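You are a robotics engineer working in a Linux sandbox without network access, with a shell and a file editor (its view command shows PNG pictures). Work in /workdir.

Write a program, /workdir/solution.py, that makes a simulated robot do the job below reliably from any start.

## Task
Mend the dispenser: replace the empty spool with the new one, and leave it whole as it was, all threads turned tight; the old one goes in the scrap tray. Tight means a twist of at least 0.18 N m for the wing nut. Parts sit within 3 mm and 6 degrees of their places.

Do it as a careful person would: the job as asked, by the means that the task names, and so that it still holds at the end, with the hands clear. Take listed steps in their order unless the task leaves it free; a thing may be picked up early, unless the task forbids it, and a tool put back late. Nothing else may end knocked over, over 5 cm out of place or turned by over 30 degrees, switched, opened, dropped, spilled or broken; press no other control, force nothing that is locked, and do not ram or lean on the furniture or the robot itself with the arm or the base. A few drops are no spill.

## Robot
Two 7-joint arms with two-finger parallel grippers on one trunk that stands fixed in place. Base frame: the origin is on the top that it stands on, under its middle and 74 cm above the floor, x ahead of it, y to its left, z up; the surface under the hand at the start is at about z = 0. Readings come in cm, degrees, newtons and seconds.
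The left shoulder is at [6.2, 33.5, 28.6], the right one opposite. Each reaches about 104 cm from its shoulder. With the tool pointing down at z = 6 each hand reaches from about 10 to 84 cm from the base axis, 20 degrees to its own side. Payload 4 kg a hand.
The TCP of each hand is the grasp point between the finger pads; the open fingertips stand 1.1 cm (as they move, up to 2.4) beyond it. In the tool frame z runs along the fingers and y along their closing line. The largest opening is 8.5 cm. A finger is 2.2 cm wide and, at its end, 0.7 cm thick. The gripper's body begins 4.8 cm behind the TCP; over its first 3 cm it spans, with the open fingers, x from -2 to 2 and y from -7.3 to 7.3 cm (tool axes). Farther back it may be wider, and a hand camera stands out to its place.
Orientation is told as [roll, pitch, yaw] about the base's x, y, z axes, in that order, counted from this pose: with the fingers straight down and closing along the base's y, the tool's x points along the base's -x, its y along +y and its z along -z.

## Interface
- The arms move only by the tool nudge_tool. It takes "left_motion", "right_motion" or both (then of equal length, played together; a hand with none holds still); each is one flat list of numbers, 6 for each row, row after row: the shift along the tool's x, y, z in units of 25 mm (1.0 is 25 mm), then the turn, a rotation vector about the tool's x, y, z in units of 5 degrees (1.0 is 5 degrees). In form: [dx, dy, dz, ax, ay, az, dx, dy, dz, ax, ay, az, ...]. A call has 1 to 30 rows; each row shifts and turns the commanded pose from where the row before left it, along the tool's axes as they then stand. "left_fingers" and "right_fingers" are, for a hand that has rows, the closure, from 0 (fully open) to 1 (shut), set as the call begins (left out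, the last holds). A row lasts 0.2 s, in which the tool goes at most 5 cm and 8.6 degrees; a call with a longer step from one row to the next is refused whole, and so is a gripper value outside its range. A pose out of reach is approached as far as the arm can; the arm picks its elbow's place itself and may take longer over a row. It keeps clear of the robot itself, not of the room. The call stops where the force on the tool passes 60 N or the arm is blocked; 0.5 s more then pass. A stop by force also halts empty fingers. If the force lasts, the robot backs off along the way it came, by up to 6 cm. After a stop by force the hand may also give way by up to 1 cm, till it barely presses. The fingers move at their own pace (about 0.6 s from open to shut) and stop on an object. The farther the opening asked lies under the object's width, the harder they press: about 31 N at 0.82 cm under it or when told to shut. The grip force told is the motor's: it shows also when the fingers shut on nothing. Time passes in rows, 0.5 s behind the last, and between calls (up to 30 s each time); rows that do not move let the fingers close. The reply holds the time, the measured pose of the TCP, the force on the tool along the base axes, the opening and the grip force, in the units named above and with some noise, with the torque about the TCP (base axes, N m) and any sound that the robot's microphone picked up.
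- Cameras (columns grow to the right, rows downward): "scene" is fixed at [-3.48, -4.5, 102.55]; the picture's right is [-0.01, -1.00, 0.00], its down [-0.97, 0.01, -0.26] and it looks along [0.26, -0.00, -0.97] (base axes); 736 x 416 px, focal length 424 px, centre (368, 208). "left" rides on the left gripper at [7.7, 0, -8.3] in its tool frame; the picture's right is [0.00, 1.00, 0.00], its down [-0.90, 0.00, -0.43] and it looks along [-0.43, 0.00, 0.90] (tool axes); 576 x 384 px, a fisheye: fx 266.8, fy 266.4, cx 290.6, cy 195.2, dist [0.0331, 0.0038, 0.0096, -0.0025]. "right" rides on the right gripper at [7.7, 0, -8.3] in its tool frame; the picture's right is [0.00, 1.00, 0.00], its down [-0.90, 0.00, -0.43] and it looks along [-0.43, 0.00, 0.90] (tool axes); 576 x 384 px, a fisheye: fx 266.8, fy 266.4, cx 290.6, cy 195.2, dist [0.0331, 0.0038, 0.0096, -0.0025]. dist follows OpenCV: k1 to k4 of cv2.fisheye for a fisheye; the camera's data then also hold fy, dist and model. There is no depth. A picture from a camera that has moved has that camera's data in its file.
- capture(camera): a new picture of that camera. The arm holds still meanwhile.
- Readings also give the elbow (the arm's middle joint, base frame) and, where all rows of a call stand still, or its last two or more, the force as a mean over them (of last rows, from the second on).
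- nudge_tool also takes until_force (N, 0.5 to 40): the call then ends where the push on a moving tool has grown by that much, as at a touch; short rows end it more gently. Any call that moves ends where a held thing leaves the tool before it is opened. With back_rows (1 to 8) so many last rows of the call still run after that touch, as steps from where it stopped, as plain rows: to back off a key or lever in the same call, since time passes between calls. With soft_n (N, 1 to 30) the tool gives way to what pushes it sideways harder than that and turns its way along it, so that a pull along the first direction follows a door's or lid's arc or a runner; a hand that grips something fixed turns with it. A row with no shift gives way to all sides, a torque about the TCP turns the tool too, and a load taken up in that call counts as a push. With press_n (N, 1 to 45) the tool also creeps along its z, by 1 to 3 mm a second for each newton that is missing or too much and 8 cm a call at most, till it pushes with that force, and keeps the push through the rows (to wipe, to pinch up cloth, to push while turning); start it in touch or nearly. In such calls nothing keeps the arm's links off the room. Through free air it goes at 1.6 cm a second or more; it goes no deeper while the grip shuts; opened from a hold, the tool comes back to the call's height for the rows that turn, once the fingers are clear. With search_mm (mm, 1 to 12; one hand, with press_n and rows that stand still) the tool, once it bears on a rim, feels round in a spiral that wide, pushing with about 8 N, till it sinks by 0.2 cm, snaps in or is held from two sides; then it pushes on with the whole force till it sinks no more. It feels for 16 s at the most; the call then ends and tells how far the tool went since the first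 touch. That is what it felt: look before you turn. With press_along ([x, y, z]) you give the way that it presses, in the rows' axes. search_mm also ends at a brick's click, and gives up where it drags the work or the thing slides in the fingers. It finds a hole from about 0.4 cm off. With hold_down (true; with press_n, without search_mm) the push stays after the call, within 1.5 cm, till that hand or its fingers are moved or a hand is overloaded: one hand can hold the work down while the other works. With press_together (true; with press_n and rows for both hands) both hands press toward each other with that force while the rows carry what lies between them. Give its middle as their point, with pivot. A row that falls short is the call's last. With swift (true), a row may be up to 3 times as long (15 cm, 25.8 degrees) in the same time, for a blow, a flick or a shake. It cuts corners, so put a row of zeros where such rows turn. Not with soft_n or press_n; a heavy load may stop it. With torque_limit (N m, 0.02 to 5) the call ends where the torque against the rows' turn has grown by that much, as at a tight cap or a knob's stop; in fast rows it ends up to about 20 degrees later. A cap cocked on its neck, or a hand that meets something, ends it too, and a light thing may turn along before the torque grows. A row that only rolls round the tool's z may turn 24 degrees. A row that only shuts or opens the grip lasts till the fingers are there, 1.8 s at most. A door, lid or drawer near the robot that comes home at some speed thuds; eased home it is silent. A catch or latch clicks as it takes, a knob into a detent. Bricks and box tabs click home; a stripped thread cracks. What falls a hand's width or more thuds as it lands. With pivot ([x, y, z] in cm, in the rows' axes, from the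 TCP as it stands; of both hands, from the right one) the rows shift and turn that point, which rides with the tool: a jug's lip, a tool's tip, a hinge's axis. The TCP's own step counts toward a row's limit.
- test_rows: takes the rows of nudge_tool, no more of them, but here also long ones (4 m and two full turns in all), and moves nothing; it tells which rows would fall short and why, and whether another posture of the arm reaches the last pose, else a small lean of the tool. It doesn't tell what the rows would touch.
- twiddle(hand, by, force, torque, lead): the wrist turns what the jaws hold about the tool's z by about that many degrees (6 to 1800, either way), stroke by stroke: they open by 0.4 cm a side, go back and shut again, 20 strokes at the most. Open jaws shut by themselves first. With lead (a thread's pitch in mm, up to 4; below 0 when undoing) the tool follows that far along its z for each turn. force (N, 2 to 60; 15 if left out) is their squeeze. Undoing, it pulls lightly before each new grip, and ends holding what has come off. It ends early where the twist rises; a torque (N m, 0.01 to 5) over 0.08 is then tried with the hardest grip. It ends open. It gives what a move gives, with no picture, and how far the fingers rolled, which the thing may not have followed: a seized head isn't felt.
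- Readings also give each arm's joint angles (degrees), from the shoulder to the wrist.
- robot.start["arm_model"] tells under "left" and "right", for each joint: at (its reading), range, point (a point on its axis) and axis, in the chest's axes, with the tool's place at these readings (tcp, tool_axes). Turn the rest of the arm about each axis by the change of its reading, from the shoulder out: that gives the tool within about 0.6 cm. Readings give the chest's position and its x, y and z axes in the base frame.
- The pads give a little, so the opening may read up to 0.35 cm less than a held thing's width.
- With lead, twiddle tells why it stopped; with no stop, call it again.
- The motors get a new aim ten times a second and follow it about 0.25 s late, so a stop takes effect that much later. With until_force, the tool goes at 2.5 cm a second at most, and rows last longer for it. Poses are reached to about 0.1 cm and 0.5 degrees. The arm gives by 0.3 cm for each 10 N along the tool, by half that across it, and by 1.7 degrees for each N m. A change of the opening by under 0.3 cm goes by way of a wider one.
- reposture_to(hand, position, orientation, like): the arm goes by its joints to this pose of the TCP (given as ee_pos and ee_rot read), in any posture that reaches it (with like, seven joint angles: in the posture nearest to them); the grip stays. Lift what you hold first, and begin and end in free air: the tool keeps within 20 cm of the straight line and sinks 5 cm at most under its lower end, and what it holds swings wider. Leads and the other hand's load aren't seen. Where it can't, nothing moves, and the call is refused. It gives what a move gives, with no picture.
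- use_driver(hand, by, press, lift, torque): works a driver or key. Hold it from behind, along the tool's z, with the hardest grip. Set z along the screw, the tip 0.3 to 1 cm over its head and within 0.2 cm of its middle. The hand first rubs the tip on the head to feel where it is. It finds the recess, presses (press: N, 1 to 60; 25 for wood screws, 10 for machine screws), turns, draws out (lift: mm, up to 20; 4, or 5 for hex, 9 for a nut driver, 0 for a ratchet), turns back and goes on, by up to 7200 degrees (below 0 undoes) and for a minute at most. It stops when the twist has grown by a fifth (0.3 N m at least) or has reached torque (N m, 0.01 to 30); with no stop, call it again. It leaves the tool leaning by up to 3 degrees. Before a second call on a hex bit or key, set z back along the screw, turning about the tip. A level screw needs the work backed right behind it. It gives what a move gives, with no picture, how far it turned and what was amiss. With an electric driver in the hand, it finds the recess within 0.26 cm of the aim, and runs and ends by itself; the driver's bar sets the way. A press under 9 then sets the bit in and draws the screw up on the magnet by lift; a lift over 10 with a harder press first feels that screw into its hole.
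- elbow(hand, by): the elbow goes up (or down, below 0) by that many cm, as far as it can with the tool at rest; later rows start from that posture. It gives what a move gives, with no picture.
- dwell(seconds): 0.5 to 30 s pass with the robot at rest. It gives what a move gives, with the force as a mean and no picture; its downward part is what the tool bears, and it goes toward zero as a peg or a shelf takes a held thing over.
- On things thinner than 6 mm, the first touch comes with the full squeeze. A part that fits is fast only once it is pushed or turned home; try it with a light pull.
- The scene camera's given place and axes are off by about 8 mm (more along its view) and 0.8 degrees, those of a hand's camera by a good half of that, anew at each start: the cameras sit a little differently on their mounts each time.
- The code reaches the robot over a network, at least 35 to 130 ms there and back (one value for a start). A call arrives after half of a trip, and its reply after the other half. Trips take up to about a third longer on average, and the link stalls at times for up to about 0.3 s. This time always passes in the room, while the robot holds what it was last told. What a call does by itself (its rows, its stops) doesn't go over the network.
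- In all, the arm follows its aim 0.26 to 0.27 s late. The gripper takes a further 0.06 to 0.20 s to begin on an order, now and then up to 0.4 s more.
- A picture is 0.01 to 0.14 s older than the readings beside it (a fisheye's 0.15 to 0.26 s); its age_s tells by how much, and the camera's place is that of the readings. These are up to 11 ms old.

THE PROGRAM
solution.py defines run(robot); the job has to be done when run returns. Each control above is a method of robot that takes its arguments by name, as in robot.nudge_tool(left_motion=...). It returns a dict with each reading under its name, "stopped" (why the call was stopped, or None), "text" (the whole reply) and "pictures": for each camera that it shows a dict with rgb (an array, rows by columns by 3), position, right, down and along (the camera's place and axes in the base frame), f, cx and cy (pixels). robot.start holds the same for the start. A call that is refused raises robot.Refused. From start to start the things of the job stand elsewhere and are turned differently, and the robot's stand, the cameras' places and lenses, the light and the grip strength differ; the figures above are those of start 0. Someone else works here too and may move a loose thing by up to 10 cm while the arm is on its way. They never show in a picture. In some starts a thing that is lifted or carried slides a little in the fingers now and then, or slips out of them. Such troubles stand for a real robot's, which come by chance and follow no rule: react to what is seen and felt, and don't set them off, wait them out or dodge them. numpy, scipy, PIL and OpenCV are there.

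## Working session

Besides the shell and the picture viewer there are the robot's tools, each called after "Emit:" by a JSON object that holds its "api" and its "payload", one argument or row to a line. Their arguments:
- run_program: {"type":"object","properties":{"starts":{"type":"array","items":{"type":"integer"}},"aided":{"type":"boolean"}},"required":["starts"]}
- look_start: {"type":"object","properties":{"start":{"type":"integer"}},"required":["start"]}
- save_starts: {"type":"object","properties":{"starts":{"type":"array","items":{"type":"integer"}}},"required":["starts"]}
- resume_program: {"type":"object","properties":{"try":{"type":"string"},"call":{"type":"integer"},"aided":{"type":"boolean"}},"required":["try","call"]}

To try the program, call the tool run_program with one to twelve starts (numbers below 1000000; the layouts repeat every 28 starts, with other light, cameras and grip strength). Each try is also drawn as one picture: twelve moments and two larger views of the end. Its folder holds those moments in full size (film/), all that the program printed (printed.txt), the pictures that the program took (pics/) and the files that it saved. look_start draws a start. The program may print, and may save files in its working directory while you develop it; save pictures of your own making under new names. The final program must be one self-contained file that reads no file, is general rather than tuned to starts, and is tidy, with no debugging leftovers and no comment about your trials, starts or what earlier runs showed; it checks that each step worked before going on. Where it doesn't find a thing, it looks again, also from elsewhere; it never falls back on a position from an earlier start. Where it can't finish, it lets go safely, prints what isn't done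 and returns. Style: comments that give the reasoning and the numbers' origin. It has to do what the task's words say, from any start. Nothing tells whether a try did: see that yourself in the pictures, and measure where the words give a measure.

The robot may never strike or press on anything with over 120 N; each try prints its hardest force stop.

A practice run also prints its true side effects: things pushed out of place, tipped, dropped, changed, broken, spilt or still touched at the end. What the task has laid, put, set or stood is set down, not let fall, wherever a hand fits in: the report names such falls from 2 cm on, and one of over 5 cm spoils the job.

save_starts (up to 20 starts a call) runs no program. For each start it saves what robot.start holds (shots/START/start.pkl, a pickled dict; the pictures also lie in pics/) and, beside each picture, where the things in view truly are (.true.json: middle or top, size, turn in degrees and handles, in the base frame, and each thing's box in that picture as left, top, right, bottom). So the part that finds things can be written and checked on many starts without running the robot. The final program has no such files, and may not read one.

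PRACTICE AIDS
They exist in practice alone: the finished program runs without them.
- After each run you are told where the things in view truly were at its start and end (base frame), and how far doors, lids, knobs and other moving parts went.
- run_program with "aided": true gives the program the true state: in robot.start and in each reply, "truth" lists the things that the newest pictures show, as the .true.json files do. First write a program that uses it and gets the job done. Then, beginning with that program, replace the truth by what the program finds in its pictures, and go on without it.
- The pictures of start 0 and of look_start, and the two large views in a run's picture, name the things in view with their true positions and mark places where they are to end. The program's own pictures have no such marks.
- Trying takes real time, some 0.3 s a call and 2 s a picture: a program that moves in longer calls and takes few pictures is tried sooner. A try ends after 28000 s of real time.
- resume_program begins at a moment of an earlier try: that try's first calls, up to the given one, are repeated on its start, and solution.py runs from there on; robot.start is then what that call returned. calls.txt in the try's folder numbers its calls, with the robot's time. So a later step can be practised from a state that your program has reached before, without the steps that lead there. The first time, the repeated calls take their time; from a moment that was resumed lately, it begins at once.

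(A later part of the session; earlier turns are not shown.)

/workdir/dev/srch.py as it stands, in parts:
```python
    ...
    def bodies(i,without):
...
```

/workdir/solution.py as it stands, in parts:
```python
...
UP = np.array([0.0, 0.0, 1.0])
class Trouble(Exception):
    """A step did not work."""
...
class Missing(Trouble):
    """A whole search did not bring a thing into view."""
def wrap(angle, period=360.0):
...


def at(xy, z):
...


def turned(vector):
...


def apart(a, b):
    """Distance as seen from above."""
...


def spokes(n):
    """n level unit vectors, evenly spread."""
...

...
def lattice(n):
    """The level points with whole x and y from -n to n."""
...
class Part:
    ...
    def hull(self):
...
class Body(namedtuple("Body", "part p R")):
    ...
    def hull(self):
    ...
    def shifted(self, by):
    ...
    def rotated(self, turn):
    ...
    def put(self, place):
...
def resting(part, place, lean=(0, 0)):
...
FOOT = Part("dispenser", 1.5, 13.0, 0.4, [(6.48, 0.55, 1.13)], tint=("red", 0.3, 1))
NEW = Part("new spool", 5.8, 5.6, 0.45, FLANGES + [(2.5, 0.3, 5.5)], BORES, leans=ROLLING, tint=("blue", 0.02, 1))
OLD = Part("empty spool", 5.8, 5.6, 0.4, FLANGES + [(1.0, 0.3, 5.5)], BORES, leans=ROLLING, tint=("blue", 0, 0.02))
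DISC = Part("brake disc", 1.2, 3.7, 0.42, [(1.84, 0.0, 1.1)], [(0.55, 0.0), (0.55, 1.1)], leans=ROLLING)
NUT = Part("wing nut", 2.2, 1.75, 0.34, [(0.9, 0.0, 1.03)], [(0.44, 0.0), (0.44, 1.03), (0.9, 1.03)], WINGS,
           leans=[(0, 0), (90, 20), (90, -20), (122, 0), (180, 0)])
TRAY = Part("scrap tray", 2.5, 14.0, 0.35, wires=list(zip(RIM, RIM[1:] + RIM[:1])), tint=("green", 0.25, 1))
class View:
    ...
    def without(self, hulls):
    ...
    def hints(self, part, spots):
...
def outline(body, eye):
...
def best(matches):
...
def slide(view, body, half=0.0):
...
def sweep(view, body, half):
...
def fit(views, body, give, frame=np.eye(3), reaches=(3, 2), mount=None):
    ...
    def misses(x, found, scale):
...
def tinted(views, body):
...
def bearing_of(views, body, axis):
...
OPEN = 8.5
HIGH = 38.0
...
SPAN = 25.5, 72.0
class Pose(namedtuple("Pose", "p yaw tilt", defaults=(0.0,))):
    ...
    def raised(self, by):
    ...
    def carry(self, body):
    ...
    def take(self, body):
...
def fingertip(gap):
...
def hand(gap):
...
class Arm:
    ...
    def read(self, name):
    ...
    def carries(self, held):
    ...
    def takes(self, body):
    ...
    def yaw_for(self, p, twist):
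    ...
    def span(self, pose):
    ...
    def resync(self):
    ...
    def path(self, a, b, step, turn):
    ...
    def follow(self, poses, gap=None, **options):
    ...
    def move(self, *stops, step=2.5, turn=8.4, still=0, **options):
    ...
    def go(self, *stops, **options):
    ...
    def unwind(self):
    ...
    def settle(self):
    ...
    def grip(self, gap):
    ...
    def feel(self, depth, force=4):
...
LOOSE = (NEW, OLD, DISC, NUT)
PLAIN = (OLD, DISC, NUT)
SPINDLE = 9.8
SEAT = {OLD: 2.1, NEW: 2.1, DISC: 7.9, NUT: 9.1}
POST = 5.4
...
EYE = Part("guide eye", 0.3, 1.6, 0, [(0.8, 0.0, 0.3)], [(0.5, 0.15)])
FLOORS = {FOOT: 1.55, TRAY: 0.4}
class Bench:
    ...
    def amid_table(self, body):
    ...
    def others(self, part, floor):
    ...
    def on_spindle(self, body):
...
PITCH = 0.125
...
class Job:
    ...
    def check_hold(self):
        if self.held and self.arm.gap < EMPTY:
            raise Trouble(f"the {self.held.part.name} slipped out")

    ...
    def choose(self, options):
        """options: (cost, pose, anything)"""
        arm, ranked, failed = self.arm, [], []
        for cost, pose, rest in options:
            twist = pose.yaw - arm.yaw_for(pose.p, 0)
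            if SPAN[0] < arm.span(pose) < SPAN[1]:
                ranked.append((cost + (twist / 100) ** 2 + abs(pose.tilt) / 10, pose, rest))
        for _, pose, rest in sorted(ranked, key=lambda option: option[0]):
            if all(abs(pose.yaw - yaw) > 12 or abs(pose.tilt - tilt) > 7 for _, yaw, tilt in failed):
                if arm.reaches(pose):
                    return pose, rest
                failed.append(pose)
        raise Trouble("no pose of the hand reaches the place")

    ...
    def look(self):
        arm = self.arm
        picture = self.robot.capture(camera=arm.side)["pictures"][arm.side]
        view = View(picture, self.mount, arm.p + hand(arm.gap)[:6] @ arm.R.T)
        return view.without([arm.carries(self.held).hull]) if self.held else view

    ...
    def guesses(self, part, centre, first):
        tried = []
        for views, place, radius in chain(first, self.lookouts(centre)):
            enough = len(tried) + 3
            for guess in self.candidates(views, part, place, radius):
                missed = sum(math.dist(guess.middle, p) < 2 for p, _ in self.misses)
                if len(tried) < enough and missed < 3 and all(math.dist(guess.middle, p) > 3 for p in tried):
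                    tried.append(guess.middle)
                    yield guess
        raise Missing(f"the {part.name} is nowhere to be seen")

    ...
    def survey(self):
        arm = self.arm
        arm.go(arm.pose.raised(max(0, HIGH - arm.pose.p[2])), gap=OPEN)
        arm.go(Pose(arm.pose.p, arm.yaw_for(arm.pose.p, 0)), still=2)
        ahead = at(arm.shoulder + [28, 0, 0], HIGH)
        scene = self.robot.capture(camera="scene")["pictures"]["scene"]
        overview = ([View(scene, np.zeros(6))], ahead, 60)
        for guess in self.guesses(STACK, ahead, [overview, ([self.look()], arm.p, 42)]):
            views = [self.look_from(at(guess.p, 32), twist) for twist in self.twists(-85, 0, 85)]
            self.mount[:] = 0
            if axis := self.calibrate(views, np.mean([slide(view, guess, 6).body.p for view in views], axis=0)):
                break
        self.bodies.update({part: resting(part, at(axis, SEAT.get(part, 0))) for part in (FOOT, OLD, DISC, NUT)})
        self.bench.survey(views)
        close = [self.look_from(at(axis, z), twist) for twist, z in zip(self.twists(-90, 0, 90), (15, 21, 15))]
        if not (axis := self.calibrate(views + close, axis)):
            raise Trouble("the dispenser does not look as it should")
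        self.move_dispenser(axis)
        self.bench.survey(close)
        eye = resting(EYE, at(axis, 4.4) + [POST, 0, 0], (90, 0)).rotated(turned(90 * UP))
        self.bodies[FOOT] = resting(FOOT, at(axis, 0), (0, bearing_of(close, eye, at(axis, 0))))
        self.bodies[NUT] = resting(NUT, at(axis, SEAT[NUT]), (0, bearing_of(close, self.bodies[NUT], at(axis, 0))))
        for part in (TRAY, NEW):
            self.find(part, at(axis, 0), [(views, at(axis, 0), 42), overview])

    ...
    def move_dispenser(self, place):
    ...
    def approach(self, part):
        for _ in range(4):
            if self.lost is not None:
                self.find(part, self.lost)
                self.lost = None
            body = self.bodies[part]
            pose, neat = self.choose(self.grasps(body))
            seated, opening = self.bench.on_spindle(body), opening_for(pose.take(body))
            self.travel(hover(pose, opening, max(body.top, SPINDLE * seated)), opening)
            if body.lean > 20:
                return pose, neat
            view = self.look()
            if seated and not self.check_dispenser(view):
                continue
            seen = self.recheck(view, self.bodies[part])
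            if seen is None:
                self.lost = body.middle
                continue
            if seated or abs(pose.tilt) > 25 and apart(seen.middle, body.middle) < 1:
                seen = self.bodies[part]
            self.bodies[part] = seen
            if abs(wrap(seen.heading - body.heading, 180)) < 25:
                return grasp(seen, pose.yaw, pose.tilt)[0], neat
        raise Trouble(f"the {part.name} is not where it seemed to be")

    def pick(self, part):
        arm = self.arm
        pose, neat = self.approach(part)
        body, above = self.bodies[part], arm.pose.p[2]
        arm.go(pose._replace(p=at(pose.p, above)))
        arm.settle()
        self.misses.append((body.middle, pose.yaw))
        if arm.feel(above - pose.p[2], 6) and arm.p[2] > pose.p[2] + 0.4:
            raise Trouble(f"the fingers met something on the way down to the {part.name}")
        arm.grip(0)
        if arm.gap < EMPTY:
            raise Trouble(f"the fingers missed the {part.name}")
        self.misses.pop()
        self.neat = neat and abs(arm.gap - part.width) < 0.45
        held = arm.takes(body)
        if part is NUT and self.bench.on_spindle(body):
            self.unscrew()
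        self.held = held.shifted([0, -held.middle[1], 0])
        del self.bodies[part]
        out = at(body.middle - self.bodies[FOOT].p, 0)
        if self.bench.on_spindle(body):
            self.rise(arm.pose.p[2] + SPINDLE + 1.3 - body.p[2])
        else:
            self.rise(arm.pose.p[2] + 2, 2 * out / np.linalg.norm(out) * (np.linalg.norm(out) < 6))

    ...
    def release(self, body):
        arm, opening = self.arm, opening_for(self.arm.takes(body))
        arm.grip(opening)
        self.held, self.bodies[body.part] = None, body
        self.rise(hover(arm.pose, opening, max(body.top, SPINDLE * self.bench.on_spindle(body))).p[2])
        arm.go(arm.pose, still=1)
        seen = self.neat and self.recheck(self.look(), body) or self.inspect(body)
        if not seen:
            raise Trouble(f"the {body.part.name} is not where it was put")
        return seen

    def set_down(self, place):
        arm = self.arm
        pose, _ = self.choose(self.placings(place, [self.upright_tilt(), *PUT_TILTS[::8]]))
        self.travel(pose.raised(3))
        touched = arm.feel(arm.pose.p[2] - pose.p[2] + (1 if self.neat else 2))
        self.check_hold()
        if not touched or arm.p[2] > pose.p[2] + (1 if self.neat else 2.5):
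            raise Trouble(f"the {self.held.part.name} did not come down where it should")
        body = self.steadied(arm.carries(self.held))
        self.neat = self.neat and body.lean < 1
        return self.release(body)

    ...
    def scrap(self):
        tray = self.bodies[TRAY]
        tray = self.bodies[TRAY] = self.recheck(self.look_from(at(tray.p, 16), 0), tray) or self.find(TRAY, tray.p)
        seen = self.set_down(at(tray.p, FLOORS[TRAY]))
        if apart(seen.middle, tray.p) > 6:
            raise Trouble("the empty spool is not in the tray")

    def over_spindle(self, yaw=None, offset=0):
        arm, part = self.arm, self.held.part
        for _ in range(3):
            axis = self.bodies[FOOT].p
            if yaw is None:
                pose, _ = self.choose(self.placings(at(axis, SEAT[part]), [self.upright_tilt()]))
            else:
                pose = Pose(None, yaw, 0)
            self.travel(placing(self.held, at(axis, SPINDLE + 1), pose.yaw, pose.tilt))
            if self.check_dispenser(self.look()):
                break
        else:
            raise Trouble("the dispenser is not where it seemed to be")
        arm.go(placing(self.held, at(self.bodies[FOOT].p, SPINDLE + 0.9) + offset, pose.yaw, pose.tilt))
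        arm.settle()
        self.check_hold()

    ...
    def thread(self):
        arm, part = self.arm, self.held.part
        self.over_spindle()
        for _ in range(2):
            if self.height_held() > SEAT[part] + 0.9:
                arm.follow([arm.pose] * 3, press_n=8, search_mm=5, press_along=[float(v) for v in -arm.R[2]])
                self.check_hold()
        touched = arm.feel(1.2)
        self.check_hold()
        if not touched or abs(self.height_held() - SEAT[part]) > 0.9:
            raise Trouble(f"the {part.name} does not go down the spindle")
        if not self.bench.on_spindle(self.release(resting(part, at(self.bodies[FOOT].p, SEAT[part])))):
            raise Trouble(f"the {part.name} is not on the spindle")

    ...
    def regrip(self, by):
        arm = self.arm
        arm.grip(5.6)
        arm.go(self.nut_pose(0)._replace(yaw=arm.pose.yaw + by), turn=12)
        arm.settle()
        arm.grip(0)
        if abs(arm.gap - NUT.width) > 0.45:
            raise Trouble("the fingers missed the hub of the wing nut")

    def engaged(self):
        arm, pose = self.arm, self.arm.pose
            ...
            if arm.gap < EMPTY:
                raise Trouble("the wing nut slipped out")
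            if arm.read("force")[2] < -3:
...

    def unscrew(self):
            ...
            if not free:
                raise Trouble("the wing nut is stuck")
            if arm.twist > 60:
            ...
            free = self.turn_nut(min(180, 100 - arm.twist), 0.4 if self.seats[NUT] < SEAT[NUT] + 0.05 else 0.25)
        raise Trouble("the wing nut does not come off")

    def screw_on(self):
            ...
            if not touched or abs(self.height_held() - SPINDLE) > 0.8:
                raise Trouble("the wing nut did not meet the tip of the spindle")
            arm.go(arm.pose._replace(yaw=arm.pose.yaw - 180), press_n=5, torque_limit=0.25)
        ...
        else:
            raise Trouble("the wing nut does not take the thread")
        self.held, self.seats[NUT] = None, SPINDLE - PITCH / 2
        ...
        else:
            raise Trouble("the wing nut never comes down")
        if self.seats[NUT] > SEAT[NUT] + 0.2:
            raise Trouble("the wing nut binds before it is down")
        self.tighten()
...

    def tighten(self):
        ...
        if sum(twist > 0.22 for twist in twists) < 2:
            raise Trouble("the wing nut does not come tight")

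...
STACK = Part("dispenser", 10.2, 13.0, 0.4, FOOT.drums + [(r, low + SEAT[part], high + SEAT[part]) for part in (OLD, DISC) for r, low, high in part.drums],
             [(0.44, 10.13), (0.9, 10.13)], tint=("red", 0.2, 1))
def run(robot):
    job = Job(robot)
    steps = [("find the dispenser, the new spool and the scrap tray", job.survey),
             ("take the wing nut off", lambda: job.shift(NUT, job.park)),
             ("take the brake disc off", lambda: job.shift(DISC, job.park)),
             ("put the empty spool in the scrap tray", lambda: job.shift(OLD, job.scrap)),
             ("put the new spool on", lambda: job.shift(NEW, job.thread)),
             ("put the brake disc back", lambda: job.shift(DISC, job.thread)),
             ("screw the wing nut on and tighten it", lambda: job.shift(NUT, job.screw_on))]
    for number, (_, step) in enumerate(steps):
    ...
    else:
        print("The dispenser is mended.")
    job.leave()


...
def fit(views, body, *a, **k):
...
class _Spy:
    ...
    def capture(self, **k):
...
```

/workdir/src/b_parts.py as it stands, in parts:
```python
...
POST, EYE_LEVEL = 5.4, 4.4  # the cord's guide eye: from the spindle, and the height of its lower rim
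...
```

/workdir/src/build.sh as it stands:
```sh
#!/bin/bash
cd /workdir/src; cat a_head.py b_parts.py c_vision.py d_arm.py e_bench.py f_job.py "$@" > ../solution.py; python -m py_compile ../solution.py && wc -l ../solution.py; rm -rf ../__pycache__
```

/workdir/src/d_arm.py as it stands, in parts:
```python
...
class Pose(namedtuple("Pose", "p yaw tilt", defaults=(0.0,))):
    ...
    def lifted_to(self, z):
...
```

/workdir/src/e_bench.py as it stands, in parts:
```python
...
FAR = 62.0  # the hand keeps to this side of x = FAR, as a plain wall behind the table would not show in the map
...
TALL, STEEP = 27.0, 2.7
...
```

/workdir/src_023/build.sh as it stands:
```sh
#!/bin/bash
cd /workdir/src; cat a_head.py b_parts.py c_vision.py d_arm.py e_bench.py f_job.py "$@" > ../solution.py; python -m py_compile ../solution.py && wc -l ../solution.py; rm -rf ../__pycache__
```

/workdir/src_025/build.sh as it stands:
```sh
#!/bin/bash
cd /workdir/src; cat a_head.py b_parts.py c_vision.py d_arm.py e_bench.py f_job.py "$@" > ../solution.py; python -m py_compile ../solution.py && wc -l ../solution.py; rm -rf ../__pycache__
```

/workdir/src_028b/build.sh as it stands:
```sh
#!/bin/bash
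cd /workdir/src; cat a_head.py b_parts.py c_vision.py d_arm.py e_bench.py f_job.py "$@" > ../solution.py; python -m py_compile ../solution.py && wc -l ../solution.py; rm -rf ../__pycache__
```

```bash
cd /workdir && cat > src/f_job.py <<'EOF'


# ---------------------------------------------------------------------------------------------------------------------
# Moving over the bench
# ---------------------------------------------------------------------------------------------------------------------

EMPTY = 0.7  # a smaller finger gap holds nothing: the thinnest grip is 1.03, and the pads give by up to 0.35
TWIST = 110  # poses are chosen within this twist either way, which leaves the last joint 65 for the way there


class Mover:
    """Takes the right hand from place to place, over whatever lies between."""

    def __init__(self, robot):
        self.robot = robot
        self.arm, self.idle = Arm(robot, "right"), Arm(robot, "left")
        self.bench = Bench([self.arm.shoulder, self.idle.shoulder])
        self.bodies = self.bench.bodies
        self.held = None  # the body between the fingers, in the tool's frame

    def check_hold(self):
        if self.held and self.arm.gap < EMPTY:
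            raise Trouble(f"the {self.held.part.name} slipped out")

    def cleared(self, pose, gap):
        """The pose, raised till the elbow need not fold past its stop and hand and load have 1.2 cm of room."""
        shape = np.vstack([*hand(gap), *([self.held.hull] if self.held else [])]) @ pose.R.T
        while pose.p[2] < HIGH and (self.arm.span(pose) < SPAN[0] or self.bench.room(pose.p + shape).min() < 1.2):
            pose = pose.raised(0.5)
        return pose

    def make_way(self, place):
        """Swing the left hand round its shoulder to 38 cm left of the place: two hands' widths and a part's."""
        idle = self.idle
        y = min(place[1] + 38, idle.shoulder[1] + 30)
        if idle.p[1] < y - 4:
            across = max(y - idle.shoulder[1], -28)
            aside = at(idle.shoulder + [math.sqrt(35**2 - across**2), across, 0], HIGH)
            idle.go(idle.pose._replace(p=at(idle.p, HIGH)), Pose(aside, idle.yaw_for(aside, idle.twist)), step=3.6)

    def travel(self, goal, gap=None):
        """Go to the goal, or as low over it as there is room. A load goes low, so that a slip is a short fall."""
        self.make_way(goal.p)
        arm = self.arm
        way = [arm.pose, *arm.path(arm.pose, goal, 2.0 if self.held else 3.0, 8.4)]
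        way = [self.cleared(pose, max(arm.gap, gap or 0)) for pose in way]
        heights = maximum_filter1d([pose.p[2] for pose in way], 3)  # up a step early, down a step late
        stops = [pose._replace(p=at(pose.p, z)) for pose, z in zip(way, heights)]
        arm.go(*stops, way[-1], step=2.4 if self.held else 3.6, still=2, gap=gap)
        self.check_hold()

    def rise(self, z, aside=0):
        """Go up slowly, and stop if anything catches: 8 N is well over the weight of any part."""
        pose = self.arm.pose.lifted_to(z)
        self.arm.go(pose._replace(p=pose.p + aside), step=0.5, until_force=8)
        self.check_hold()

    def yaws(self, place):
        return [self.arm.yaw_for(place, twist) for twist in range(-TWIST, TWIST + 1, 10)]

    def crowding(self, pose, held):
        """The cost of a pose in which the fingers open round a body. 1.5 cm of room is free; a touch outweighs all."""
        blocks = pose.p + hand(opening_for(held)) @ pose.R.T
        room = self.bench.room(blocks.reshape(-1, 3), held.part, pose.carry(held).bottom)
        over_table = blocks[4:, :, 2].ravel()  # of body, camera and wrist
        return np.sum(np.maximum(1.5 - np.r_[room, over_table], 0) ** 2) + 100 * max(0, 0.2 - room.min())

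    def choose(self, options):
        """Of options (cost, pose, note), the cheapest pose that the arm reaches, with its note.

        Twist and tilt cost a little too. Poses next to one that the robot could not reach are not asked about.
        """
        arm, failed = self.arm, []
        ranked = [(cost + ((pose.yaw - arm.yaw_for(pose.p, 0)) / 100) ** 2 + abs(pose.tilt) / 10, pose, note)
                  for cost, pose, note in options if SPAN[0] < arm.span(pose) < SPAN[1]]
        for _, pose, note in sorted(ranked, key=lambda option: option[0]):
            if all(abs(pose.yaw - yaw) > 12 or abs(pose.tilt - tilt) > 7 for _, yaw, tilt in failed):
                if arm.reaches(pose):
                    return pose, note
                failed.append(pose)
        raise Trouble("no pose of the hand reaches the place")


# ---------------------------------------------------------------------------------------------------------------------
# Finding things. Far views give guesses, and a guess is believed only once close views from three sides agree with it.
# ---------------------------------------------------------------------------------------------------------------------

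class Finder(Mover):
    """Keeps the bench's bodies up to date with the hand camera."""

    def __init__(self, robot):
        super().__init__(robot)
        self.mount = np.zeros(6)  # the hand camera's correction
        self.seats = dict(SEAT)  # the nut's changes as it turns
        self.misses = []  # place and yaw of each grasp that came to nothing

    def look(self):
        """A picture without the fingers, the gripper's body and the load."""
        arm = self.arm
        picture = self.robot.capture(camera=arm.side)["pictures"][arm.side]
        load = [arm.carries(self.held).hull] if self.held else []
        return View(picture, self.mount, [*(arm.p + hand(arm.gap)[:6] @ arm.R.T), *load])

    def look_from(self, place, twist):
        """A picture from the place, or from as near as the hand gets. Turning 5 more is worth staying 1 cm lower."""
        arm = self.arm
        gap, tilt = (None, arm.pose.tilt) if self.held else (OPEN, 0)
        wish = arm.yaw_for(place, twist)
        poses = [self.cleared(Pose(place, wish + by, tilt), gap or arm.gap)
                 for by in (0, -20, 20, -40, 40) if abs(twist + by) <= TWIST]
        with suppress(OutOfReach):
            self.travel(min(poses, key=lambda pose: pose.p[2] + abs(pose.yaw - wish) / 5), gap)
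        return self.look()

    def twists(self, *twists):
        """The twists, beginning with the end that is nearer."""
        return twists if self.arm.twist < 0 else twists[::-1]

    def in_reach(self, place):
        """Within the arm's span, off the trunk, and with room for the hand before the far end."""
        return 10 < apart(place, self.arm.shoulder) < 70 and apart(place, (0, 0)) > 10 and -12 < place[0] < FAR - 12

    def could_be(self, part, spots):
        """A plain part is not looked for inside other things, whose edges might add up to its outline."""
        return self.bench.room(spots, part) > 0.4 if part in PLAIN else np.ones(len(spots), bool)

    def plausible(self, views, body):
        if not tinted(views, body):
            return False
        if body.part not in PLAIN or self.bench.on_spindle(body):
            return True
        return self.bench.amid_table(body) and self.could_be(body.part, body.middle[None])[0]

    def matches(self, view, part, tiles, half):
        """The best match on the spindle, and in each square tile for each floor and each way the part can rest."""
        if part in LOOSE:
            axis = self.bodies[FOOT].p
            if any(apart(tile, axis) < 1.5 * half for tile in tiles):
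                yield sweep(view, resting(part, at(axis, self.seats[part])), 0.3)
        views = {}
        for tile in tiles:
            spots = at(tile, 0) + half / 7 * lattice(7)
            floors = self.bench.floors(spots, part)
            for floor in np.unique(floors):
                if floor not in views:
                    views[floor] = view.without(self.bench.others(part, floor))
                middles = spots[floors == floor] + (floor + part.height / 2) * UP
                middles = middles[self.could_be(part, middles)]
                if len(middles) and views[floor].hints(part, middles):
                    for lean in part.leans:
                        match = sweep(views[floor], resting(part, at(tile, floor), lean), half)
                        if cdist(middles[:, :2], [match.body.middle[:2]]).min() < 1:
                            yield match

    def candidates(self, views, part, centre, radius):
        """Guesses within the radius, best first: well matched, with table around, low down and near the centre.

        Tiles are 6 cm wide, over which a part's outline hardly changes, and overlap a little.
        """
        def rank(match):
            score, body = match
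            perch = np.interp(self.bench.perch(body), [0.1, 0.4, 9], [0, 0.15, 0.3])
            return score + 0.3 * self.bench.amid_table(body) - perch - 0.2 * apart(body.middle, centre) / radius

        tiles = [tile for tile in at(centre, 0) + 6 * lattice(radius // 6)
                 if apart(tile, centre) < radius + 3 and self.in_reach(tile)]
        found = [match for view in views for match in self.matches(view, part, tiles, 3.2)
                 if match.score > 0.6 * part.least and self.plausible([view], match.body)]
        return [body for _, body in sorted(found, key=rank, reverse=True)]

    def lookouts(self, centre):
        """Ever wider searches: over the centre, high over the dispenser, then from a ring round it."""
        middle = self.bodies[FOOT].p if FOOT in self.bodies else centre
        places = [at(centre, 18), at(middle, 32)] + [at(middle + 24 * way, 24) for way in spokes(6)]
        for place in filter(self.in_reach, places):
            self.arm.unwind()
            yield [self.look_from(place, twist) for twist in self.twists(-85, 85)], place, place[2] + 6

    def guesses(self, part, centre, first):
        """Up to three new guesses from each search (views, centre, radius), beginning with those in `first`.

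        A place where three grasps found nothing is passed over.
        """
        tried = []
        for views, place, radius in chain(first, self.lookouts(centre)):
            enough = len(tried) + 3
            for guess in self.candidates(views, part, place, radius):
                missed = sum(math.dist(guess.middle, p) < 2 for p, _ in self.misses)
                if len(tried) < enough and missed < 3 and all(math.dist(guess.middle, p) > 3 for p in tried):
                    tried.append(guess.middle)
                    yield guess
        raise Missing(f"the {part.name} is nowhere to be seen")

    def refined(self, views, body):
        """Foot and tray lie flat on the table. A part may be a little askew, and more so if it is rolling."""
        views = [view.without(self.bench.others(body.part, body.bottom)) for view in views]
        if body.part not in LOOSE:
            return fit(views, body, [1, 1, 0, 0, 0, 5], reaches=(4, 3, 2))
        if body.upright or body.part is NUT:
            return fit(views, body, [0.5, 0.5, 0.4, 6, 6, 10], reaches=(4, 3, 2))
        return fit(views, body, [0.5, 0.5, 0.6, 15, 15, 10], reaches=(8, 5, 3, 2))

    def steadied(self, body):
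        """Take the noise out of a fit: what nearly stands on a known floor stands on it."""
        if body.lean > 90 and body.part is not NUT:  # spools and disc are the same either way up
            body = body.rotated(turned(180 * body.R[:, 0]))
        if body.lean > 12:
            return body
        seated = self.bench.on_spindle(body)
        floor = self.seats[body.part] if seated else self.bench.floors(body.middle[None], body.part)[0]
        z = floor if abs(body.p[2] - floor) < 0.6 else body.p[2]
        return resting(body.part, at(body.middle, z), (0, body.heading))

    def inspect(self, guess):
        """Look at a guess from three sides, near enough for it to fill the gap between the fingers. None if wrong."""
        part = guess.part
        self.arm.unwind()
        over = at(guess.middle, guess.top + 3 + part.width)
        views = [self.look_from(over, twist) for twist in self.twists(-75, 0, 75)]
        rough = [match for view in views for match in self.matches(view, part, [guess.middle], 1.5 + part.width / 2)]
        rough.sort(key=lambda match: -match.score)
        fits = [self.refined(views, body) for _, body in rough[:8]]
        fits = [match for match in fits if self.plausible(views, match.body)
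                and match.score >= part.least + 0.1 * (self.bench.perch(match.body) > 3)]
        if not fits:
            return None
        self.bodies[part] = self.steadied(best(fits).body)
        self.bench.survey(views)
        return self.bodies[part]

    def find(self, part, centre, first=()):
        return next(filter(None, map(self.inspect, self.guesses(part, centre, first))))

    @staticmethod
    def recheck(view, body):
        """The body as one picture shows it within 1.2 cm of its known place, or None."""
        _, seen = best([slide(view, body, 1.2), sweep(view, body, 1.2)])
        score, seen = fit([view], seen, [0.4, 0.4, 0, 0, 0, 8])
        return seen if score >= 0.85 * body.part.least and tinted([view], seen) else None

    def check_dispenser(self, view):
        """Follow the dispenser if it has slid by more than a fit's error. False if the hand had to go and search."""
        was = self.bodies[FOOT]
        seen = self.recheck(view, was)
        now = seen or self.find(FOOT, was.p)
        self.bodies[FOOT] = was
        if apart(now.p, was.p) > 0.12:
            self.bench.move_dispenser(now.p)
        return seen is not None

    def calibrate(self, views, axis):
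        """Fit the camera's correction and the spindle's place together: first to the large foot, then to all of it.

        The camera's error turns with the wrist and the dispenser does not, so views from all round tell them apart.
        """
        for model, reaches in ((FOOT, (16, 8, 4)), (STACK, (4, 3, 2))):
            score, body = fit(views, resting(model, at(axis, 0)), [1, 1, 0, 0, 0, 0], reaches, self.mount)
            axis = tuple(body.p[:2])
        return axis if score >= STACK.least and tinted(views, body) else None

    def survey(self):
        """Find the dispenser, calibrate the camera on it, map the table, and find the tray and the new spool."""
        arm = self.arm
        arm.go(arm.pose.lifted_to(HIGH), gap=OPEN)
        arm.go(Pose(arm.pose.p, arm.yaw_for(arm.pose.p, 0)), still=2)
        ahead = at(arm.shoulder + [28, 0, 0], HIGH)  # the middle of the arm's reach
        scene = self.robot.capture(camera="scene")["pictures"]["scene"]
        overview = [View(scene, np.zeros(6))], ahead, 60

        # Till the table is mapped, the hand stays above the tallest thing.
        for guess in self.guesses(STACK, ahead, [overview, ([self.look()], arm.p, 42)]):
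            views = [self.look_from(at(guess.p, TALL + 5), twist) for twist in self.twists(-85, 0, 85)]
            self.mount[:] = 0
            if axis := self.calibrate(views, np.mean([slide(view, guess, 6).body.p for view in views], axis=0)):
                break
        self.bodies.update({part: resting(part, at(axis, SEAT.get(part, 0))) for part in (FOOT, OLD, DISC, NUT)})
        self.bench.survey(views)

        # Views at several heights also fix the camera's place along its line of sight.
        close = [self.look_from(at(axis, z), twist) for twist, z in zip(self.twists(-90, 0, 90), (15, 21, 15))]
        if not (axis := self.calibrate(views + close, axis)):
            raise Trouble("the dispenser does not look as it should")
        self.bench.move_dispenser(axis)
        self.bench.survey(close)

        # The foot's heading is that of its guide post, which the fingers have to miss.
        axis = at(axis, 0)
        eye = resting(EYE, axis + [POST, 0, EYE_LEVEL], (90, 0)).rotated(turned(90 * UP))
        self.bodies[FOOT] = resting(FOOT, axis, (0, bearing_of(close, eye, axis)))
        self.bodies[NUT] = resting(NUT, at(axis, SEAT[NUT]), (0, bearing_of(close, self.bodies[NUT], axis)))
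        for part in (TRAY, NEW):
            self.find(part, axis, [(views, axis, 42), overview])


# ---------------------------------------------------------------------------------------------------------------------
# Turning the wing nut. The fingers hold its hub between the wings and turn it by half turns, following the pitch.
# ---------------------------------------------------------------------------------------------------------------------

NUT_GRIP = 2.75  # of the TCP over the nut's underside: the fingertips, 2.4 beyond it, clear the disc by 0.35
STROKES = 18  # the thread is 0.7 long, or 11 half turns; the rest is in reserve
TIGHT = 0.3  # the task asks for 0.18; this allows for the reading's noise, and the dispenser slides only from 0.5 on


class Turner(Finder):
    """Works the nut on the spindle, and counts its turns to know its height."""

    def nut_level(self, by):
        return np.clip(self.seats[NUT] + PITCH * by / 360, SEAT[NUT], SPINDLE)

    def nut_pose(self, by):
        return Pose(at(self.bodies[FOOT].p, self.nut_level(by) + NUT_GRIP), self.arm.pose.yaw + by)

    def turn_nut(self, by, limit):
        """False if the torque grew by the limit before the turn was done."""
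        before = self.arm.pose.yaw
        free = self.arm.move(self.nut_pose(by), torque_limit=limit)
        self.seats[NUT] = self.nut_level(self.arm.pose.yaw - before)
        return free

    def regrip(self, by):
        """Open wider than the wings' 4.4, turn the hand back round them, and take the hub again."""
        arm = self.arm
        arm.grip(5.6)
        arm.go(self.nut_pose(0)._replace(yaw=arm.pose.yaw + by), turn=12)  # a plain roll may be quicker than 8.6
        arm.settle()
        arm.grip(0)
        if abs(arm.gap - NUT.width) > 0.45:
            raise Trouble("the fingers missed the hub of the wing nut")

    def engaged(self):
        """Whether the thread holds the nut back. Each step adds 5 N at most, too little to lift the dispenser."""
        arm, pose = self.arm, self.arm.pose
        for step in range(1, 7):
            arm.move(pose.raised(0.15 * step), still=3)
            if arm.gap < EMPTY:
                raise Trouble("the wing nut slipped out")
            if arm.read("force")[2] < -3:
                arm.go(arm.pose.raised(-0.15))
                return True
        return False

    def unscrew(self):
        """From the last turn on, pull lightly before each new grip: a nut that is free must not be let go."""
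        arm, free = self.arm, True
        for _ in range(STROKES):
            if (self.seats[NUT] > SPINDLE - 0.1 or not free) and not self.engaged():
                self.seats[NUT] = SPINDLE
                return
            if not free:
                raise Trouble("the wing nut is stuck")
            if arm.twist > 60:
                self.regrip(-180)
            seated = self.seats[NUT] < SEAT[NUT] + 0.05  # it takes more to break it loose than to run it up
            free = self.turn_nut(min(180, 100 - arm.twist), 0.4 if seated else 0.25)
        raise Trouble("the wing nut does not come off")

    def run_down(self):
        """Turn till the twist rises, which has to be where the nut meets the disc. The limit is under the task's."""
        for _ in range(STROKES):
            self.regrip(180)
            if not self.turn_nut(-180, 0.14):
                break
        else:
            raise Trouble("the wing nut never comes down")
        if self.seats[NUT] > SEAT[NUT] + 0.2:
            raise Trouble("the wing nut binds before it is down")

    def tighten(self):
        """Go on in steps of 5 degrees, since a stop by torque comes too late, till two readings are tight.

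        A weak grip may slip before that; two readings of 0.22 are then enough, which is still over the task's 0.18.
        """
        arm, torques = self.arm, []
        self.seats[NUT] = SEAT[NUT]
        if arm.twist < -40:  # the 14 steps have to stay within TWIST
            self.regrip(180)
        while len(torques) < 14 and sum(torque > TIGHT for torque in torques) < 2:
            arm.go(self.nut_pose(-5))
            torques.append(arm.read("torque")[2])
        if sum(torque > 0.22 for torque in torques) < 2:
            raise Trouble("the wing nut does not come tight")


# ---------------------------------------------------------------------------------------------------------------------
# Taking and putting. A grip is neat if it holds an upright part squarely, so that it can go on the spindle. A part
# that is held in any other way is first stood on the table and taken again.
# ---------------------------------------------------------------------------------------------------------------------

TAKE_TILTS = (0, 8, 16, 24, 35, 45, -8, -16, -24)  # a tilt changes the reach, and leaves range to right a lying part
PUT_TILTS = np.arange(-66, 46)  # beyond these, the wrist or the camera comes down on the table


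def righting(held, tilts=PUT_TILTS):
    """How far a held body leans at each of these tilts of the hand. Only the nut has an upside."""
    up = -np.sin(np.radians(tilts)) * held.R[0, 2] - np.cos(np.radians(tilts)) * held.R[2, 2]
    return np.degrees(np.arccos(np.clip(up if held.part is NUT else abs(up), -1, 1)))


def opening_for(held):
    """A finger gap that leaves at least 0.8 cm on each side of the body."""
    return np.clip(2 * np.abs(held.hull[:, 1]).max() + 1.6, 4.2, OPEN)


def grasp(body, yaw, tilt):
    """The pose in which the fingers shut on the body, and whether they then hold it upright by its round sides.

    The pads' middle, 1.1 behind the fingertips, goes to a level on the body's axis: that of the nut's hub or wings,
    the middle of the disc or of a lying spool, or just under the upper flange of a standing one.
    """
    part, R = body.part, Pose(None, yaw, tilt).R
    along_wings, _, along_axis = np.abs(R[:, 1] @ body.R) > 0.7
    if part is NUT:
        level, width = (1.55, 4.4) if along_wings else (0.55, part.width)
    elif part is DISC or not body.upright:
        level, width = part.height / 2, part.height if along_axis else 2 * part.drums[-1][0]
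    else:
        level, width = 5.1, part.width
    tip = fingertip(width)
    p = body.p + level * body.R[:, 2] + (1.1 - tip) * R[:, 2]
    lowest = p[2] + tip * R[2, 2] - 1.1 * abs(R[2, 0])
    p[2] += max(0, body.bottom + (0.3 if body.upright else 0.05) - lowest)  # the fingertips stay off the floor
    return Pose(p, yaw, tilt), body.upright and width < part.width + 0.1


def placing(held, place, yaw, tilt):
    """The pose in which a held body rests on the place."""
    pose = Pose(np.zeros(3), yaw, tilt)
    body = pose.carry(held)
    return pose._replace(p=body.put(place).p - body.p)


def hover(pose, gap, top):
    """Straight over the pose, with the fingertips 1.5 cm over `top`."""
    lowest = (pose.p + hand(gap)[:2].reshape(-1, 3) @ pose.R.T)[:, 2].min()
    return pose.raised(top + 1.5 - lowest)


class Handler(Turner):
    """Picks a part up wherever and however it lies, and puts it on the table, in the tray or on the spindle."""

    def __init__(self, robot):
        super().__init__(robot)
        self.neat = False
        self.lost = None  # where to begin the search for the part in hand, if it has gone astray

    def headings(self, body):
        """Yaws for a grasp, each with its skew from square. A standing spool or disc is square from all sides."""
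        if body.upright and body.part is not NUT:
            return [(yaw, 0) for yaw in self.yaws(body.middle)]
        x, y, _ = body.R[:, 0 if body.part is NUT else 2]
        heading, middle = math.degrees(math.atan2(y, x)), self.arm.yaw_for(body.middle, 0)
        return [(middle + wrap(heading + quarter + skew - middle), skew)
                for quarter in range(0, 360, 90) for skew in (0, -15, 15, -30, 30)]

    def delivers(self, held, tilt):
        """Whether the arm can still fold far enough at the part's goal with this tilt."""
        part = held.part
        goal = at(self.bodies[TRAY].p, FLOORS[TRAY]) if part is OLD else at(self.bodies[FOOT].p, SEAT[part])
        return part is NUT or self.arm.span(placing(held, goal, self.arm.yaw_for(goal, 0), tilt)) > SPAN[0] + 1

    def grasps(self, body):
        """Options for `choose`, noted as neat or not. The weights put room first, then grasps that have not missed
        before, then those that can stand a lying part up, then neat ones. The nut has to be held without a tilt."""
        for yaw, skew in self.headings(body):
            missed = sum(math.dist(p, body.middle) < 2 and abs(wrap(yaw - was)) < 25 for p, was in self.misses)
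            for tilt in TAKE_TILTS:
                pose, square = grasp(body, yaw, tilt)
                held = pose.take(body)
                straight = abs(skew) < 20 and abs(tilt) <= (0 if body.part is NUT else 24)
                neat = square and straight and self.delivers(held, tilt)
                cost = self.crowding(pose, held) + 20 * missed + 6 * (not neat) + (skew / 10) ** 2
                if not body.upright:  # let go at a lean of up to 20, a part is sure to tip onto its base
                    cost += min(max(0, righting(held).min() - 20) / 2, 18) + 8 * (abs(tilt) > 24)
                yield cost, pose, neat

    def approach(self, part):
        """Hover over the part and see that it is still there; returns the grasp and whether it is neat."""
        for _ in range(4):
            if self.lost is not None:
                self.find(part, self.lost)
                self.lost = None
            body = self.bodies[part]
            pose, neat = self.choose(self.grasps(body))
            seated, opening = self.bench.on_spindle(body), opening_for(pose.take(body))
            self.travel(hover(pose, opening, max(body.top, SPINDLE * seated)), opening)
            if not body.upright:  # it has only just been inspected
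                return pose, neat
            view = self.look()
            if seated and not self.check_dispenser(view):
                continue
            seen = self.recheck(view, self.bodies[part])
            if seen is None:
                self.lost = body.middle
                continue
            # The spindle's place is known better than one picture tells, and so is any place better than a slant one.
            if seated or (abs(pose.tilt) > 25 and apart(seen.middle, body.middle) < 1):
                seen = self.bodies[part]
            self.bodies[part] = seen
            if abs(wrap(seen.heading - body.heading, 180)) < 25:  # else the fingers would come down on the wings
                return grasp(seen, pose.yaw, pose.tilt)[0], neat
        raise Trouble(f"the {part.name} is not where it seemed to be")

    def pick(self, part):
        """Take the part and lift it clear, unscrewing it first if it is the nut on the spindle."""
        arm = self.arm
        pose, neat = self.approach(part)
        body, above = self.bodies[part], arm.pose.p[2]
        seated = self.bench.on_spindle(body)
        arm.go(pose._replace(p=at(pose.p, above)))
        arm.settle()
        self.misses.append((body.middle, pose.yaw))
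        if arm.feel(above - pose.p[2], 6) and arm.p[2] > pose.p[2] + 0.4:
            raise Trouble(f"the fingers met something on the way down to the {part.name}")
        arm.grip(0)
        if arm.gap < EMPTY:
            raise Trouble(f"the fingers missed the {part.name}")
        self.misses.pop()
        self.neat = neat and abs(arm.gap - part.width) < 0.45  # the pads' give and the reading's noise
        held = arm.takes(body)
        if part is NUT and seated:
            self.unscrew()
        self.held = held.shifted([0, -held.middle[1], 0])  # the fingers have centred it between them
        del self.bodies[part]
        if seated:
            self.rise(arm.pose.p[2] + SPINDLE + 1.3 - body.p[2])
        else:
            out = at(body.middle - self.bodies[FOOT].p, 0)  # from the foot, it first has to leave the flange's shadow
            self.rise(arm.pose.p[2] + 2, 2 * out / np.linalg.norm(out) * (np.linalg.norm(out) < 6))

    def placings(self, place, tilts):
        """Options for `choose` that stand the held part on the place."""
        for tilt, lean in zip(tilts, righting(self.held, tilts)):
            for yaw in self.yaws(place):
                pose = placing(self.held, place, yaw, tilt)
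                yield lean / 2 + self.crowding(pose, self.held), pose, None

    def upright_tilt(self):
        return PUT_TILTS[righting(self.held).argmin()]

    def release(self, body):
        """Let go of a part that rests as `body`, rise clear of it, and return it as it is then seen."""
        arm, opening = self.arm, opening_for(self.arm.takes(body))
        arm.grip(opening)
        self.held, self.bodies[body.part] = None, body
        self.rise(hover(arm.pose, opening, max(body.top, SPINDLE * self.bench.on_spindle(body))).p[2])
        arm.go(arm.pose, still=1)
        seen = (self.neat and self.recheck(self.look(), body)) or self.inspect(body)
        if not seen:
            raise Trouble(f"the {body.part.name} is not where it was put")
        return seen

    def seat(self, body):
        if not self.bench.on_spindle(self.release(body)):
            raise Trouble(f"the {body.part.name} is not on the spindle")

    def set_down(self, place):
        """Lower the part till it touches, so that it never falls. Its height is less sure if the grip is not neat."""
        arm = self.arm
        pose, _ = self.choose(self.placings(place, [self.upright_tilt(), *PUT_TILTS[::8]]))
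        self.travel(pose.raised(3))
        touched = arm.feel(arm.pose.p[2] - pose.p[2] + (1 if self.neat else 2))
        self.check_hold()
        if not touched or arm.p[2] > pose.p[2] + (1 if self.neat else 2.5):
            raise Trouble(f"the {self.held.part.name} did not come down where it should")
        body = self.steadied(arm.carries(self.held))
        self.neat = self.neat and body.lean < 1
        return self.release(body)

    def park(self):
        """Stand the part on bare table: in easy reach, with room for the open hand (9 cm), and near the dispenser."""
        axis = self.bodies[FOOT].p
        spots = np.vstack([axis + r * spokes(36) for r in (13, 16, 19, 22, 26)])
        spots = spots[[27 < apart(spot, self.arm.shoulder) < 60 for spot in spots]]
        merit = np.minimum(self.bench.room(spots), 9) - 0.1 * np.linalg.norm(spots - axis, axis=1)
        self.set_down(spots[merit.argmax()])

    def scrap(self):
        """Look at the tray again, as it is loose, and stand the part in its middle."""
        tray = self.bodies[TRAY]
        view = self.look_from(at(tray.p, 16), 0)
        tray = self.bodies[TRAY] = self.recheck(view, tray) or self.find(TRAY, tray.p)
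        if apart(self.set_down(at(tray.p, FLOORS[TRAY])).middle, tray.p) > TRAY.width / 2 - 1:
            raise Trouble("the empty spool is not in the tray")

    def height_held(self):
        return self.arm.carries(self.held).p[2]

    def over_spindle(self, yaw=None, offset=0):
        """Bring the held part's bore over the spindle, as a fresh picture of the foot places it."""
        arm, part = self.arm, self.held.part
        for _ in range(3):
            axis = self.bodies[FOOT].p
            if yaw is None:
                pose, _ = self.choose(self.placings(at(axis, SEAT[part]), [self.upright_tilt()]))
            else:
                pose = Pose(None, yaw, 0)
            self.travel(placing(self.held, at(axis, SPINDLE + 1), pose.yaw, pose.tilt))
            if self.check_dispenser(self.look()):
                break
        else:
            raise Trouble("the dispenser is not where it seemed to be")
        arm.go(placing(self.held, at(self.bodies[FOOT].p, SPINDLE + 0.9) + offset, pose.yaw, pose.tilt))
        arm.settle()
        self.check_hold()

    def thread(self):
        """Slip a spool or the disc over the spindle and down to its seat, feeling for the bore in case it has slid.

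        One press goes 8 cm at most, and a spool has 8.6 to go.
        """
        arm, part = self.arm, self.held.part
        self.over_spindle()
        for _ in range(2):
            if self.height_held() > SEAT[part] + 0.9:
                arm.follow([arm.pose] * 3, press_n=8, search_mm=5, press_along=(-arm.R[2]).tolist())
                self.check_hold()
        touched = arm.feel(1.2)
        self.check_hold()
        if not touched or abs(self.height_held() - SEAT[part]) > 0.9:
            raise Trouble(f"the {part.name} does not go down the spindle")
        self.seat(resting(part, at(self.bodies[FOOT].p, SEAT[part])))

    def screw_on(self):
        """Start the nut with half a turn under a light press, and let go only once the thread holds it.

        The thread takes within about 0.25 cm of the axis, so four more tries at 0.2 cover twice that.
        """
        arm = self.arm
        for offset in (0, *(0.2 * spokes(4))):
            self.over_spindle(arm.yaw_for(self.bodies[FOOT].p, 90), offset)
            touched = arm.feel(1.8)
            self.check_hold()
            if not touched or abs(self.height_held() - SPINDLE) > 0.8:
                raise Trouble("the wing nut did not meet the tip of the spindle")
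            arm.go(arm.pose._replace(yaw=arm.pose.yaw - 180), press_n=5, torque_limit=0.25)
            if self.engaged():
                break
        else:
            raise Trouble("the wing nut does not take the thread")
        self.held, self.seats[NUT] = None, SPINDLE - PITCH / 2
        self.run_down()
        self.tighten()
        self.seat(resting(NUT, at(self.bodies[FOOT].p, SEAT[NUT]), (0, arm.pose.yaw)))


# ---------------------------------------------------------------------------------------------------------------------
# The job
# ---------------------------------------------------------------------------------------------------------------------

class Job(Handler):
    """Sees each part through to its place, whatever happens to it on the way."""

    def shift(self, part, put):
        """Take the part and put it. A part that has fallen over takes several rounds to stand up and grip neatly."""
        self.misses = []
        for _ in range(12):
            try:
                if not self.held:
                    self.pick(part)
                if self.neat or put in (self.park, self.scrap):
                    return put()
                self.park()
            except Missing:
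                raise
            except (Trouble, self.robot.Refused) as trouble:
                print(f"Trying again, as {trouble}.")
                self.recover(part)
        raise Trouble(f"the {part.name} could not be brought to its place")

    def recover(self, part):
        """Back off upwards. A part that is held and comes along is kept; any other is let go and searched for."""
        arm = self.arm
        arm.resync()
        self.neat = False
        free = self.held and arm.gap > EMPTY and arm.read("force")[2] > -5
        if not (free and arm.move(arm.pose.raised(3), step=0.5, until_force=8)):
            if self.lost is None:
                self.lost = self.bodies[part].middle if part in self.bodies else arm.p
            self.held = None
            self.bodies.pop(part, None)
            if arm.gap > 0.15:  # open only a little, as there may be something beside the fingers
                arm.grip(min(OPEN, arm.gap + 2.5))
            arm.move(arm.pose.raised(5), step=0.5, until_force=8)
        arm.unwind()

    def leave(self):
        """Set down what is still held, failing that wherever the hand is, and take the hand clear."""
        arm = self.arm
        if self.held:
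            with suppress(Trouble, self.robot.Refused):
                self.park()
        if self.held:
            arm.feel(arm.pose.p[2])
            arm.grip(OPEN)
        arm.move(arm.pose.lifted_to(30))


def run(robot):
    job = Job(robot)
    steps = [("find the dispenser, the new spool and the scrap tray", job.survey),
             ("take the wing nut off", lambda: job.shift(NUT, job.park)),
             ("take the brake disc off", lambda: job.shift(DISC, job.park)),
             ("put the empty spool in the scrap tray", lambda: job.shift(OLD, job.scrap)),
             ("put the new spool on", lambda: job.shift(NEW, job.thread)),
             ("put the brake disc back", lambda: job.shift(DISC, job.thread)),
             ("screw the wing nut on and tighten it", lambda: job.shift(NUT, job.screw_on))]
    for number, (_, step) in enumerate(steps):
        try:
            step()
        except (Trouble, robot.Refused) as trouble:
            print(f"Stopped, as {trouble}. Not done:", "; ".join(name for name, _ in steps[number:]))
            break
    else:
        print("The dispenser is mended.")
    job.leave()
EOF
src/build.sh && awk 'length>120{print FILENAME": "FNR": "length}' solution.py; python -m pyflakes solution.py 2>&1 | head; cat dev/t6.py; cat dev/srch3.py | head -40
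```

```text
1472 ../solution.py
python3.13: No module named pyflakes
from srch import *
from multiprocessing import Pool
def a():
    job,S,V,known,bodies,log=setup('/workdir/runs/028_start27'); job.seats[NUT]=SPINDLE
    job.bodies.clear(); job.bodies.update(bodies(16,NUT)); it=iter([V(i) for i in (16,17,18)]); job.look_from=lambda *a: next(it); job.arm.unwind=lambda:0
    import prog as P
    old=P.fit
    def f(*a,**k): r=old(*a,**k); print(round(r.score,2),r.body.middle.round(1),round(r.body.lean),round(r.body.heading)); return r
    P.fit=f; r=job.inspect(resting(NUT,np.array([29.9,-52.8,1.55])))
    o=sorted([(c+abs(p.tilt)/10+((p.yaw-job.arm.yaw_for(p.p,0))/100)**2,round(p.yaw),p.tilt,righting(p.take(r)).min().round()) for c,p,_ in job.grasps(r)]); print(o[:5])
def b():
    job,S,V,known,bodies,log=setup('/workdir/runs/028_start26'); job.seats[NUT]=SPINDLE
    for ids,c,r in (((44,45),(28.8,-56.7),38),((35,36,37),(15,-59.4),14)):
        job.bodies.clear(); job.bodies.update(bodies(ids[0],NUT)); t0=time.process_time()
        cand=job.candidates([V(i) for i in ids],NUT,np.array([*c,0]),r); u=[]
        for x in cand:
            if all(math.dist(x.middle,y.middle)>3 for y in u): u.append(x)
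        print(ids,[x.middle.round(1).tolist() for x in u[:6]],time.process_time()-t0)
def w(f): globals()[f]()
if __name__=='__main__':
    with Pool(2) as p: p.map(w,'ab')
from srch import *
from multiprocessing import Pool
def work(run):
    job,S,V,known,bodies,log=setup(run); out=[]
    C=[c for c in cases(log) if c[0]=='find' and c[2][1]<len(S)]
    seen=set()
    for n,(_,part,ids,c) in enumerate(C):
        t=known[min(ids[1]+3,len(S)-1)][part]; key=(part,round(t['centre'][0]),round(t['centre'][1]),round(c[0]/4),round(c[1]/4))
        if key in seen or n>8: continue
        seen.add(key)
        job.bodies.clear(); job.bodies.update(bodies(ids[0],part)); views=[V(i) for i in ids]; job.seats[NUT]=SPINDLE
        t0=time.process_time(); cand=job.candidates(views,part,c,24); u=[]
        for b in cand:
            if all(math.dist(b.middle,x.middle)>3 for x in u): u.append(b)
        rank=[i for i,b in enumerate(u) if math.dist(b.middle,t['centre'])<2]
        out.append(f"{run[-7:]} v{ids[0]} {part.name[:4]} tz{t['centre'][2]} tt{t['tilt']} d{apart(c,t['centre']):.0f} rank {rank[:1]} of {len(u)} {time.process_time()-t0:.0f}s "+' '.join(f"z{b.middle[2]:.1f}/F{apart(b.middle,job.bodies[FOOT].p):.0f}/T{apart(b.middle,job.bodies[TRAY].p):.0f}" for b in u[:min(4,rank[0] if rank else 4)]))
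    return out
if __name__=='__main__':
    with Pool(2) as p:
        for o in p.imap_unordered(work,sorted(glob.glob('/workdir/runs/025_*'))): print('\n'.join(o),flush=True)
```

```bash
cd /workdir && python - <<'EOF'
import sys; sys.path.insert(0,'dev')
from ed import sub
import inspect; print(inspect.getsource(sub))
p='src/f_job.py'; s=open(p).read()
for a,b in [('Each step adds 5 N at most, too little to lift the dispenser.','The arm gives 0.3 cm for 10 N, so each step adds 5 N at most.'),
 ('Turning 5 more is worth staying 1 cm lower.','5 degrees off the twist count as 1 cm higher.')]:
    assert a in s; s=s.replace(a,b)
open(p,'w').write(s)
EOF
src/build.sh; awk 'length>120{print FILENAME": "FNR": "length}' solution.py
python - <<'EOF'
import ast, builtins, symtable
src=open('/workdir/solution.py').read()
t=symtable.symtable(src,'s','exec'); G={s.get_name() for s in t.get_symbols() if s.is_assigned() or s.is_imported()}
used=set()
def walk(t):
    for s in t.get_symbols():
        if s.is_referenced() and (s.is_global() or t.get_type()=='module'):
            used.add(s.get_name())
            if s.get_name() not in G and not hasattr(builtins,s.get_name()): print('undefined',s.get_name(),t.get_name())
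        if t.get_type()=='function' and s.is_local() and not s.is_referenced() and s.get_name() not in('_','self') and not any(s.get_name() in [x.get_name() for x in c.get_symbols()] for c in t.get_children()): print('unused local',s.get_name(),t.get_name())
    for c in t.get_children(): walk(c)
walk(t); print('unused globals',G-used)
tree=ast.parse(src); defs={n.name for c in ast.walk(tree) if isinstance(c,ast.ClassDef) for n in c.body if isinstance(n,ast.FunctionDef)}
attrs={n.attr for n in ast.walk(tree) if isinstance(n,ast.Attribute)}
print('unused methods',defs-attrs)
stores={n.attr for n in ast.walk(tree) if isinstance(n,ast.Attribute) and isinstance(n.ctx,ast.Store)}
own={n.attr for n in ast.walk(tree) if isinstance(n,ast.Attribute) and ((isinstance(n.value,ast.Name) and n.value.id in('self','arm','job','idle','view','body','pose','held','part','guess')) or (isinstance(n.value,ast.Attribute) and n.value.attr in('bench','arm','held','pose','part')))}
print('unknown attrs',own-defs-stores)
EOF
cd dev && time python t6.py
```

```text
def sub(f, a, b):
    f = f'/workdir/src/{f}.py'; s = open(f).read(); assert s.count(a) == 1, (s.count(a), f, a); open(f, 'w').write(s.replace(a, b))

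1472 ../solution.py
unused local place drum
unused local radius drum
undefined self top
unused local .0 genexpr
unused local .0 genexpr
unused local .0 genexpr
unused local angle outline
unused local points slide
unused local .0 genexpr
unused local .0 genexpr
unused local .0 genexpr
unused local side hand
unused local tray fixtures
unused local without loose
unused local .0 genexpr
unused local floor others
unused local place yaws
unused local .0 genexpr
unused local tilt look_from
unused local .0 genexpr
unused local part candidates
unused local tiles candidates
unused local .0 genexpr
unused local .0 genexpr
unused local over inspect
unused local guess survey
unused local .0 genexpr
unused local .0 genexpr
unused local heading headings
unused local middle headings
unused local .0 genexpr
unused local .0 genexpr
unused globals {'run'}
unused methods set()
unknown attrs {'height', 'name', 'yaw', 'wires', 'tilt', 'width', 'part', 'tint', 'drums', '_replace', 'leans', 'least', 'rings'}
0.49 [ 29.6 -52.9   3. ] 51 57
0.25 [ 29.7 -52.7   2.6] 6 63
0.14 [ 29.7 -52.7   2.6] 168 63
0.49 [ 29.6 -52.9   3. ] 51 57
-0.03 [ 29.  -51.9   2.4] 120 136
0.06 [ 31.7 -50.9   8.7] 100 153
0.19 [ 31.8 -50.4   8.7] 91 154
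0.36 [ 29.3 -52.6   2.1] 134 -93
[(np.float64(43.520733251073416), -303, 0, np.float64(11.0)), (np.float64(43.758537265441674), -123, 0, np.float64(12.0)), (np.float64(45.073045794977006), -288, 0, np.float64(1.0)), (np.float64(45.85084980934525), -108, 0, np.float64(6.0)), (np.float64(48.87393459176876), -303, 24, np.float64(11.0))]
real	2m54.625s
user	4m18.808s
sys	0m3.178s
```

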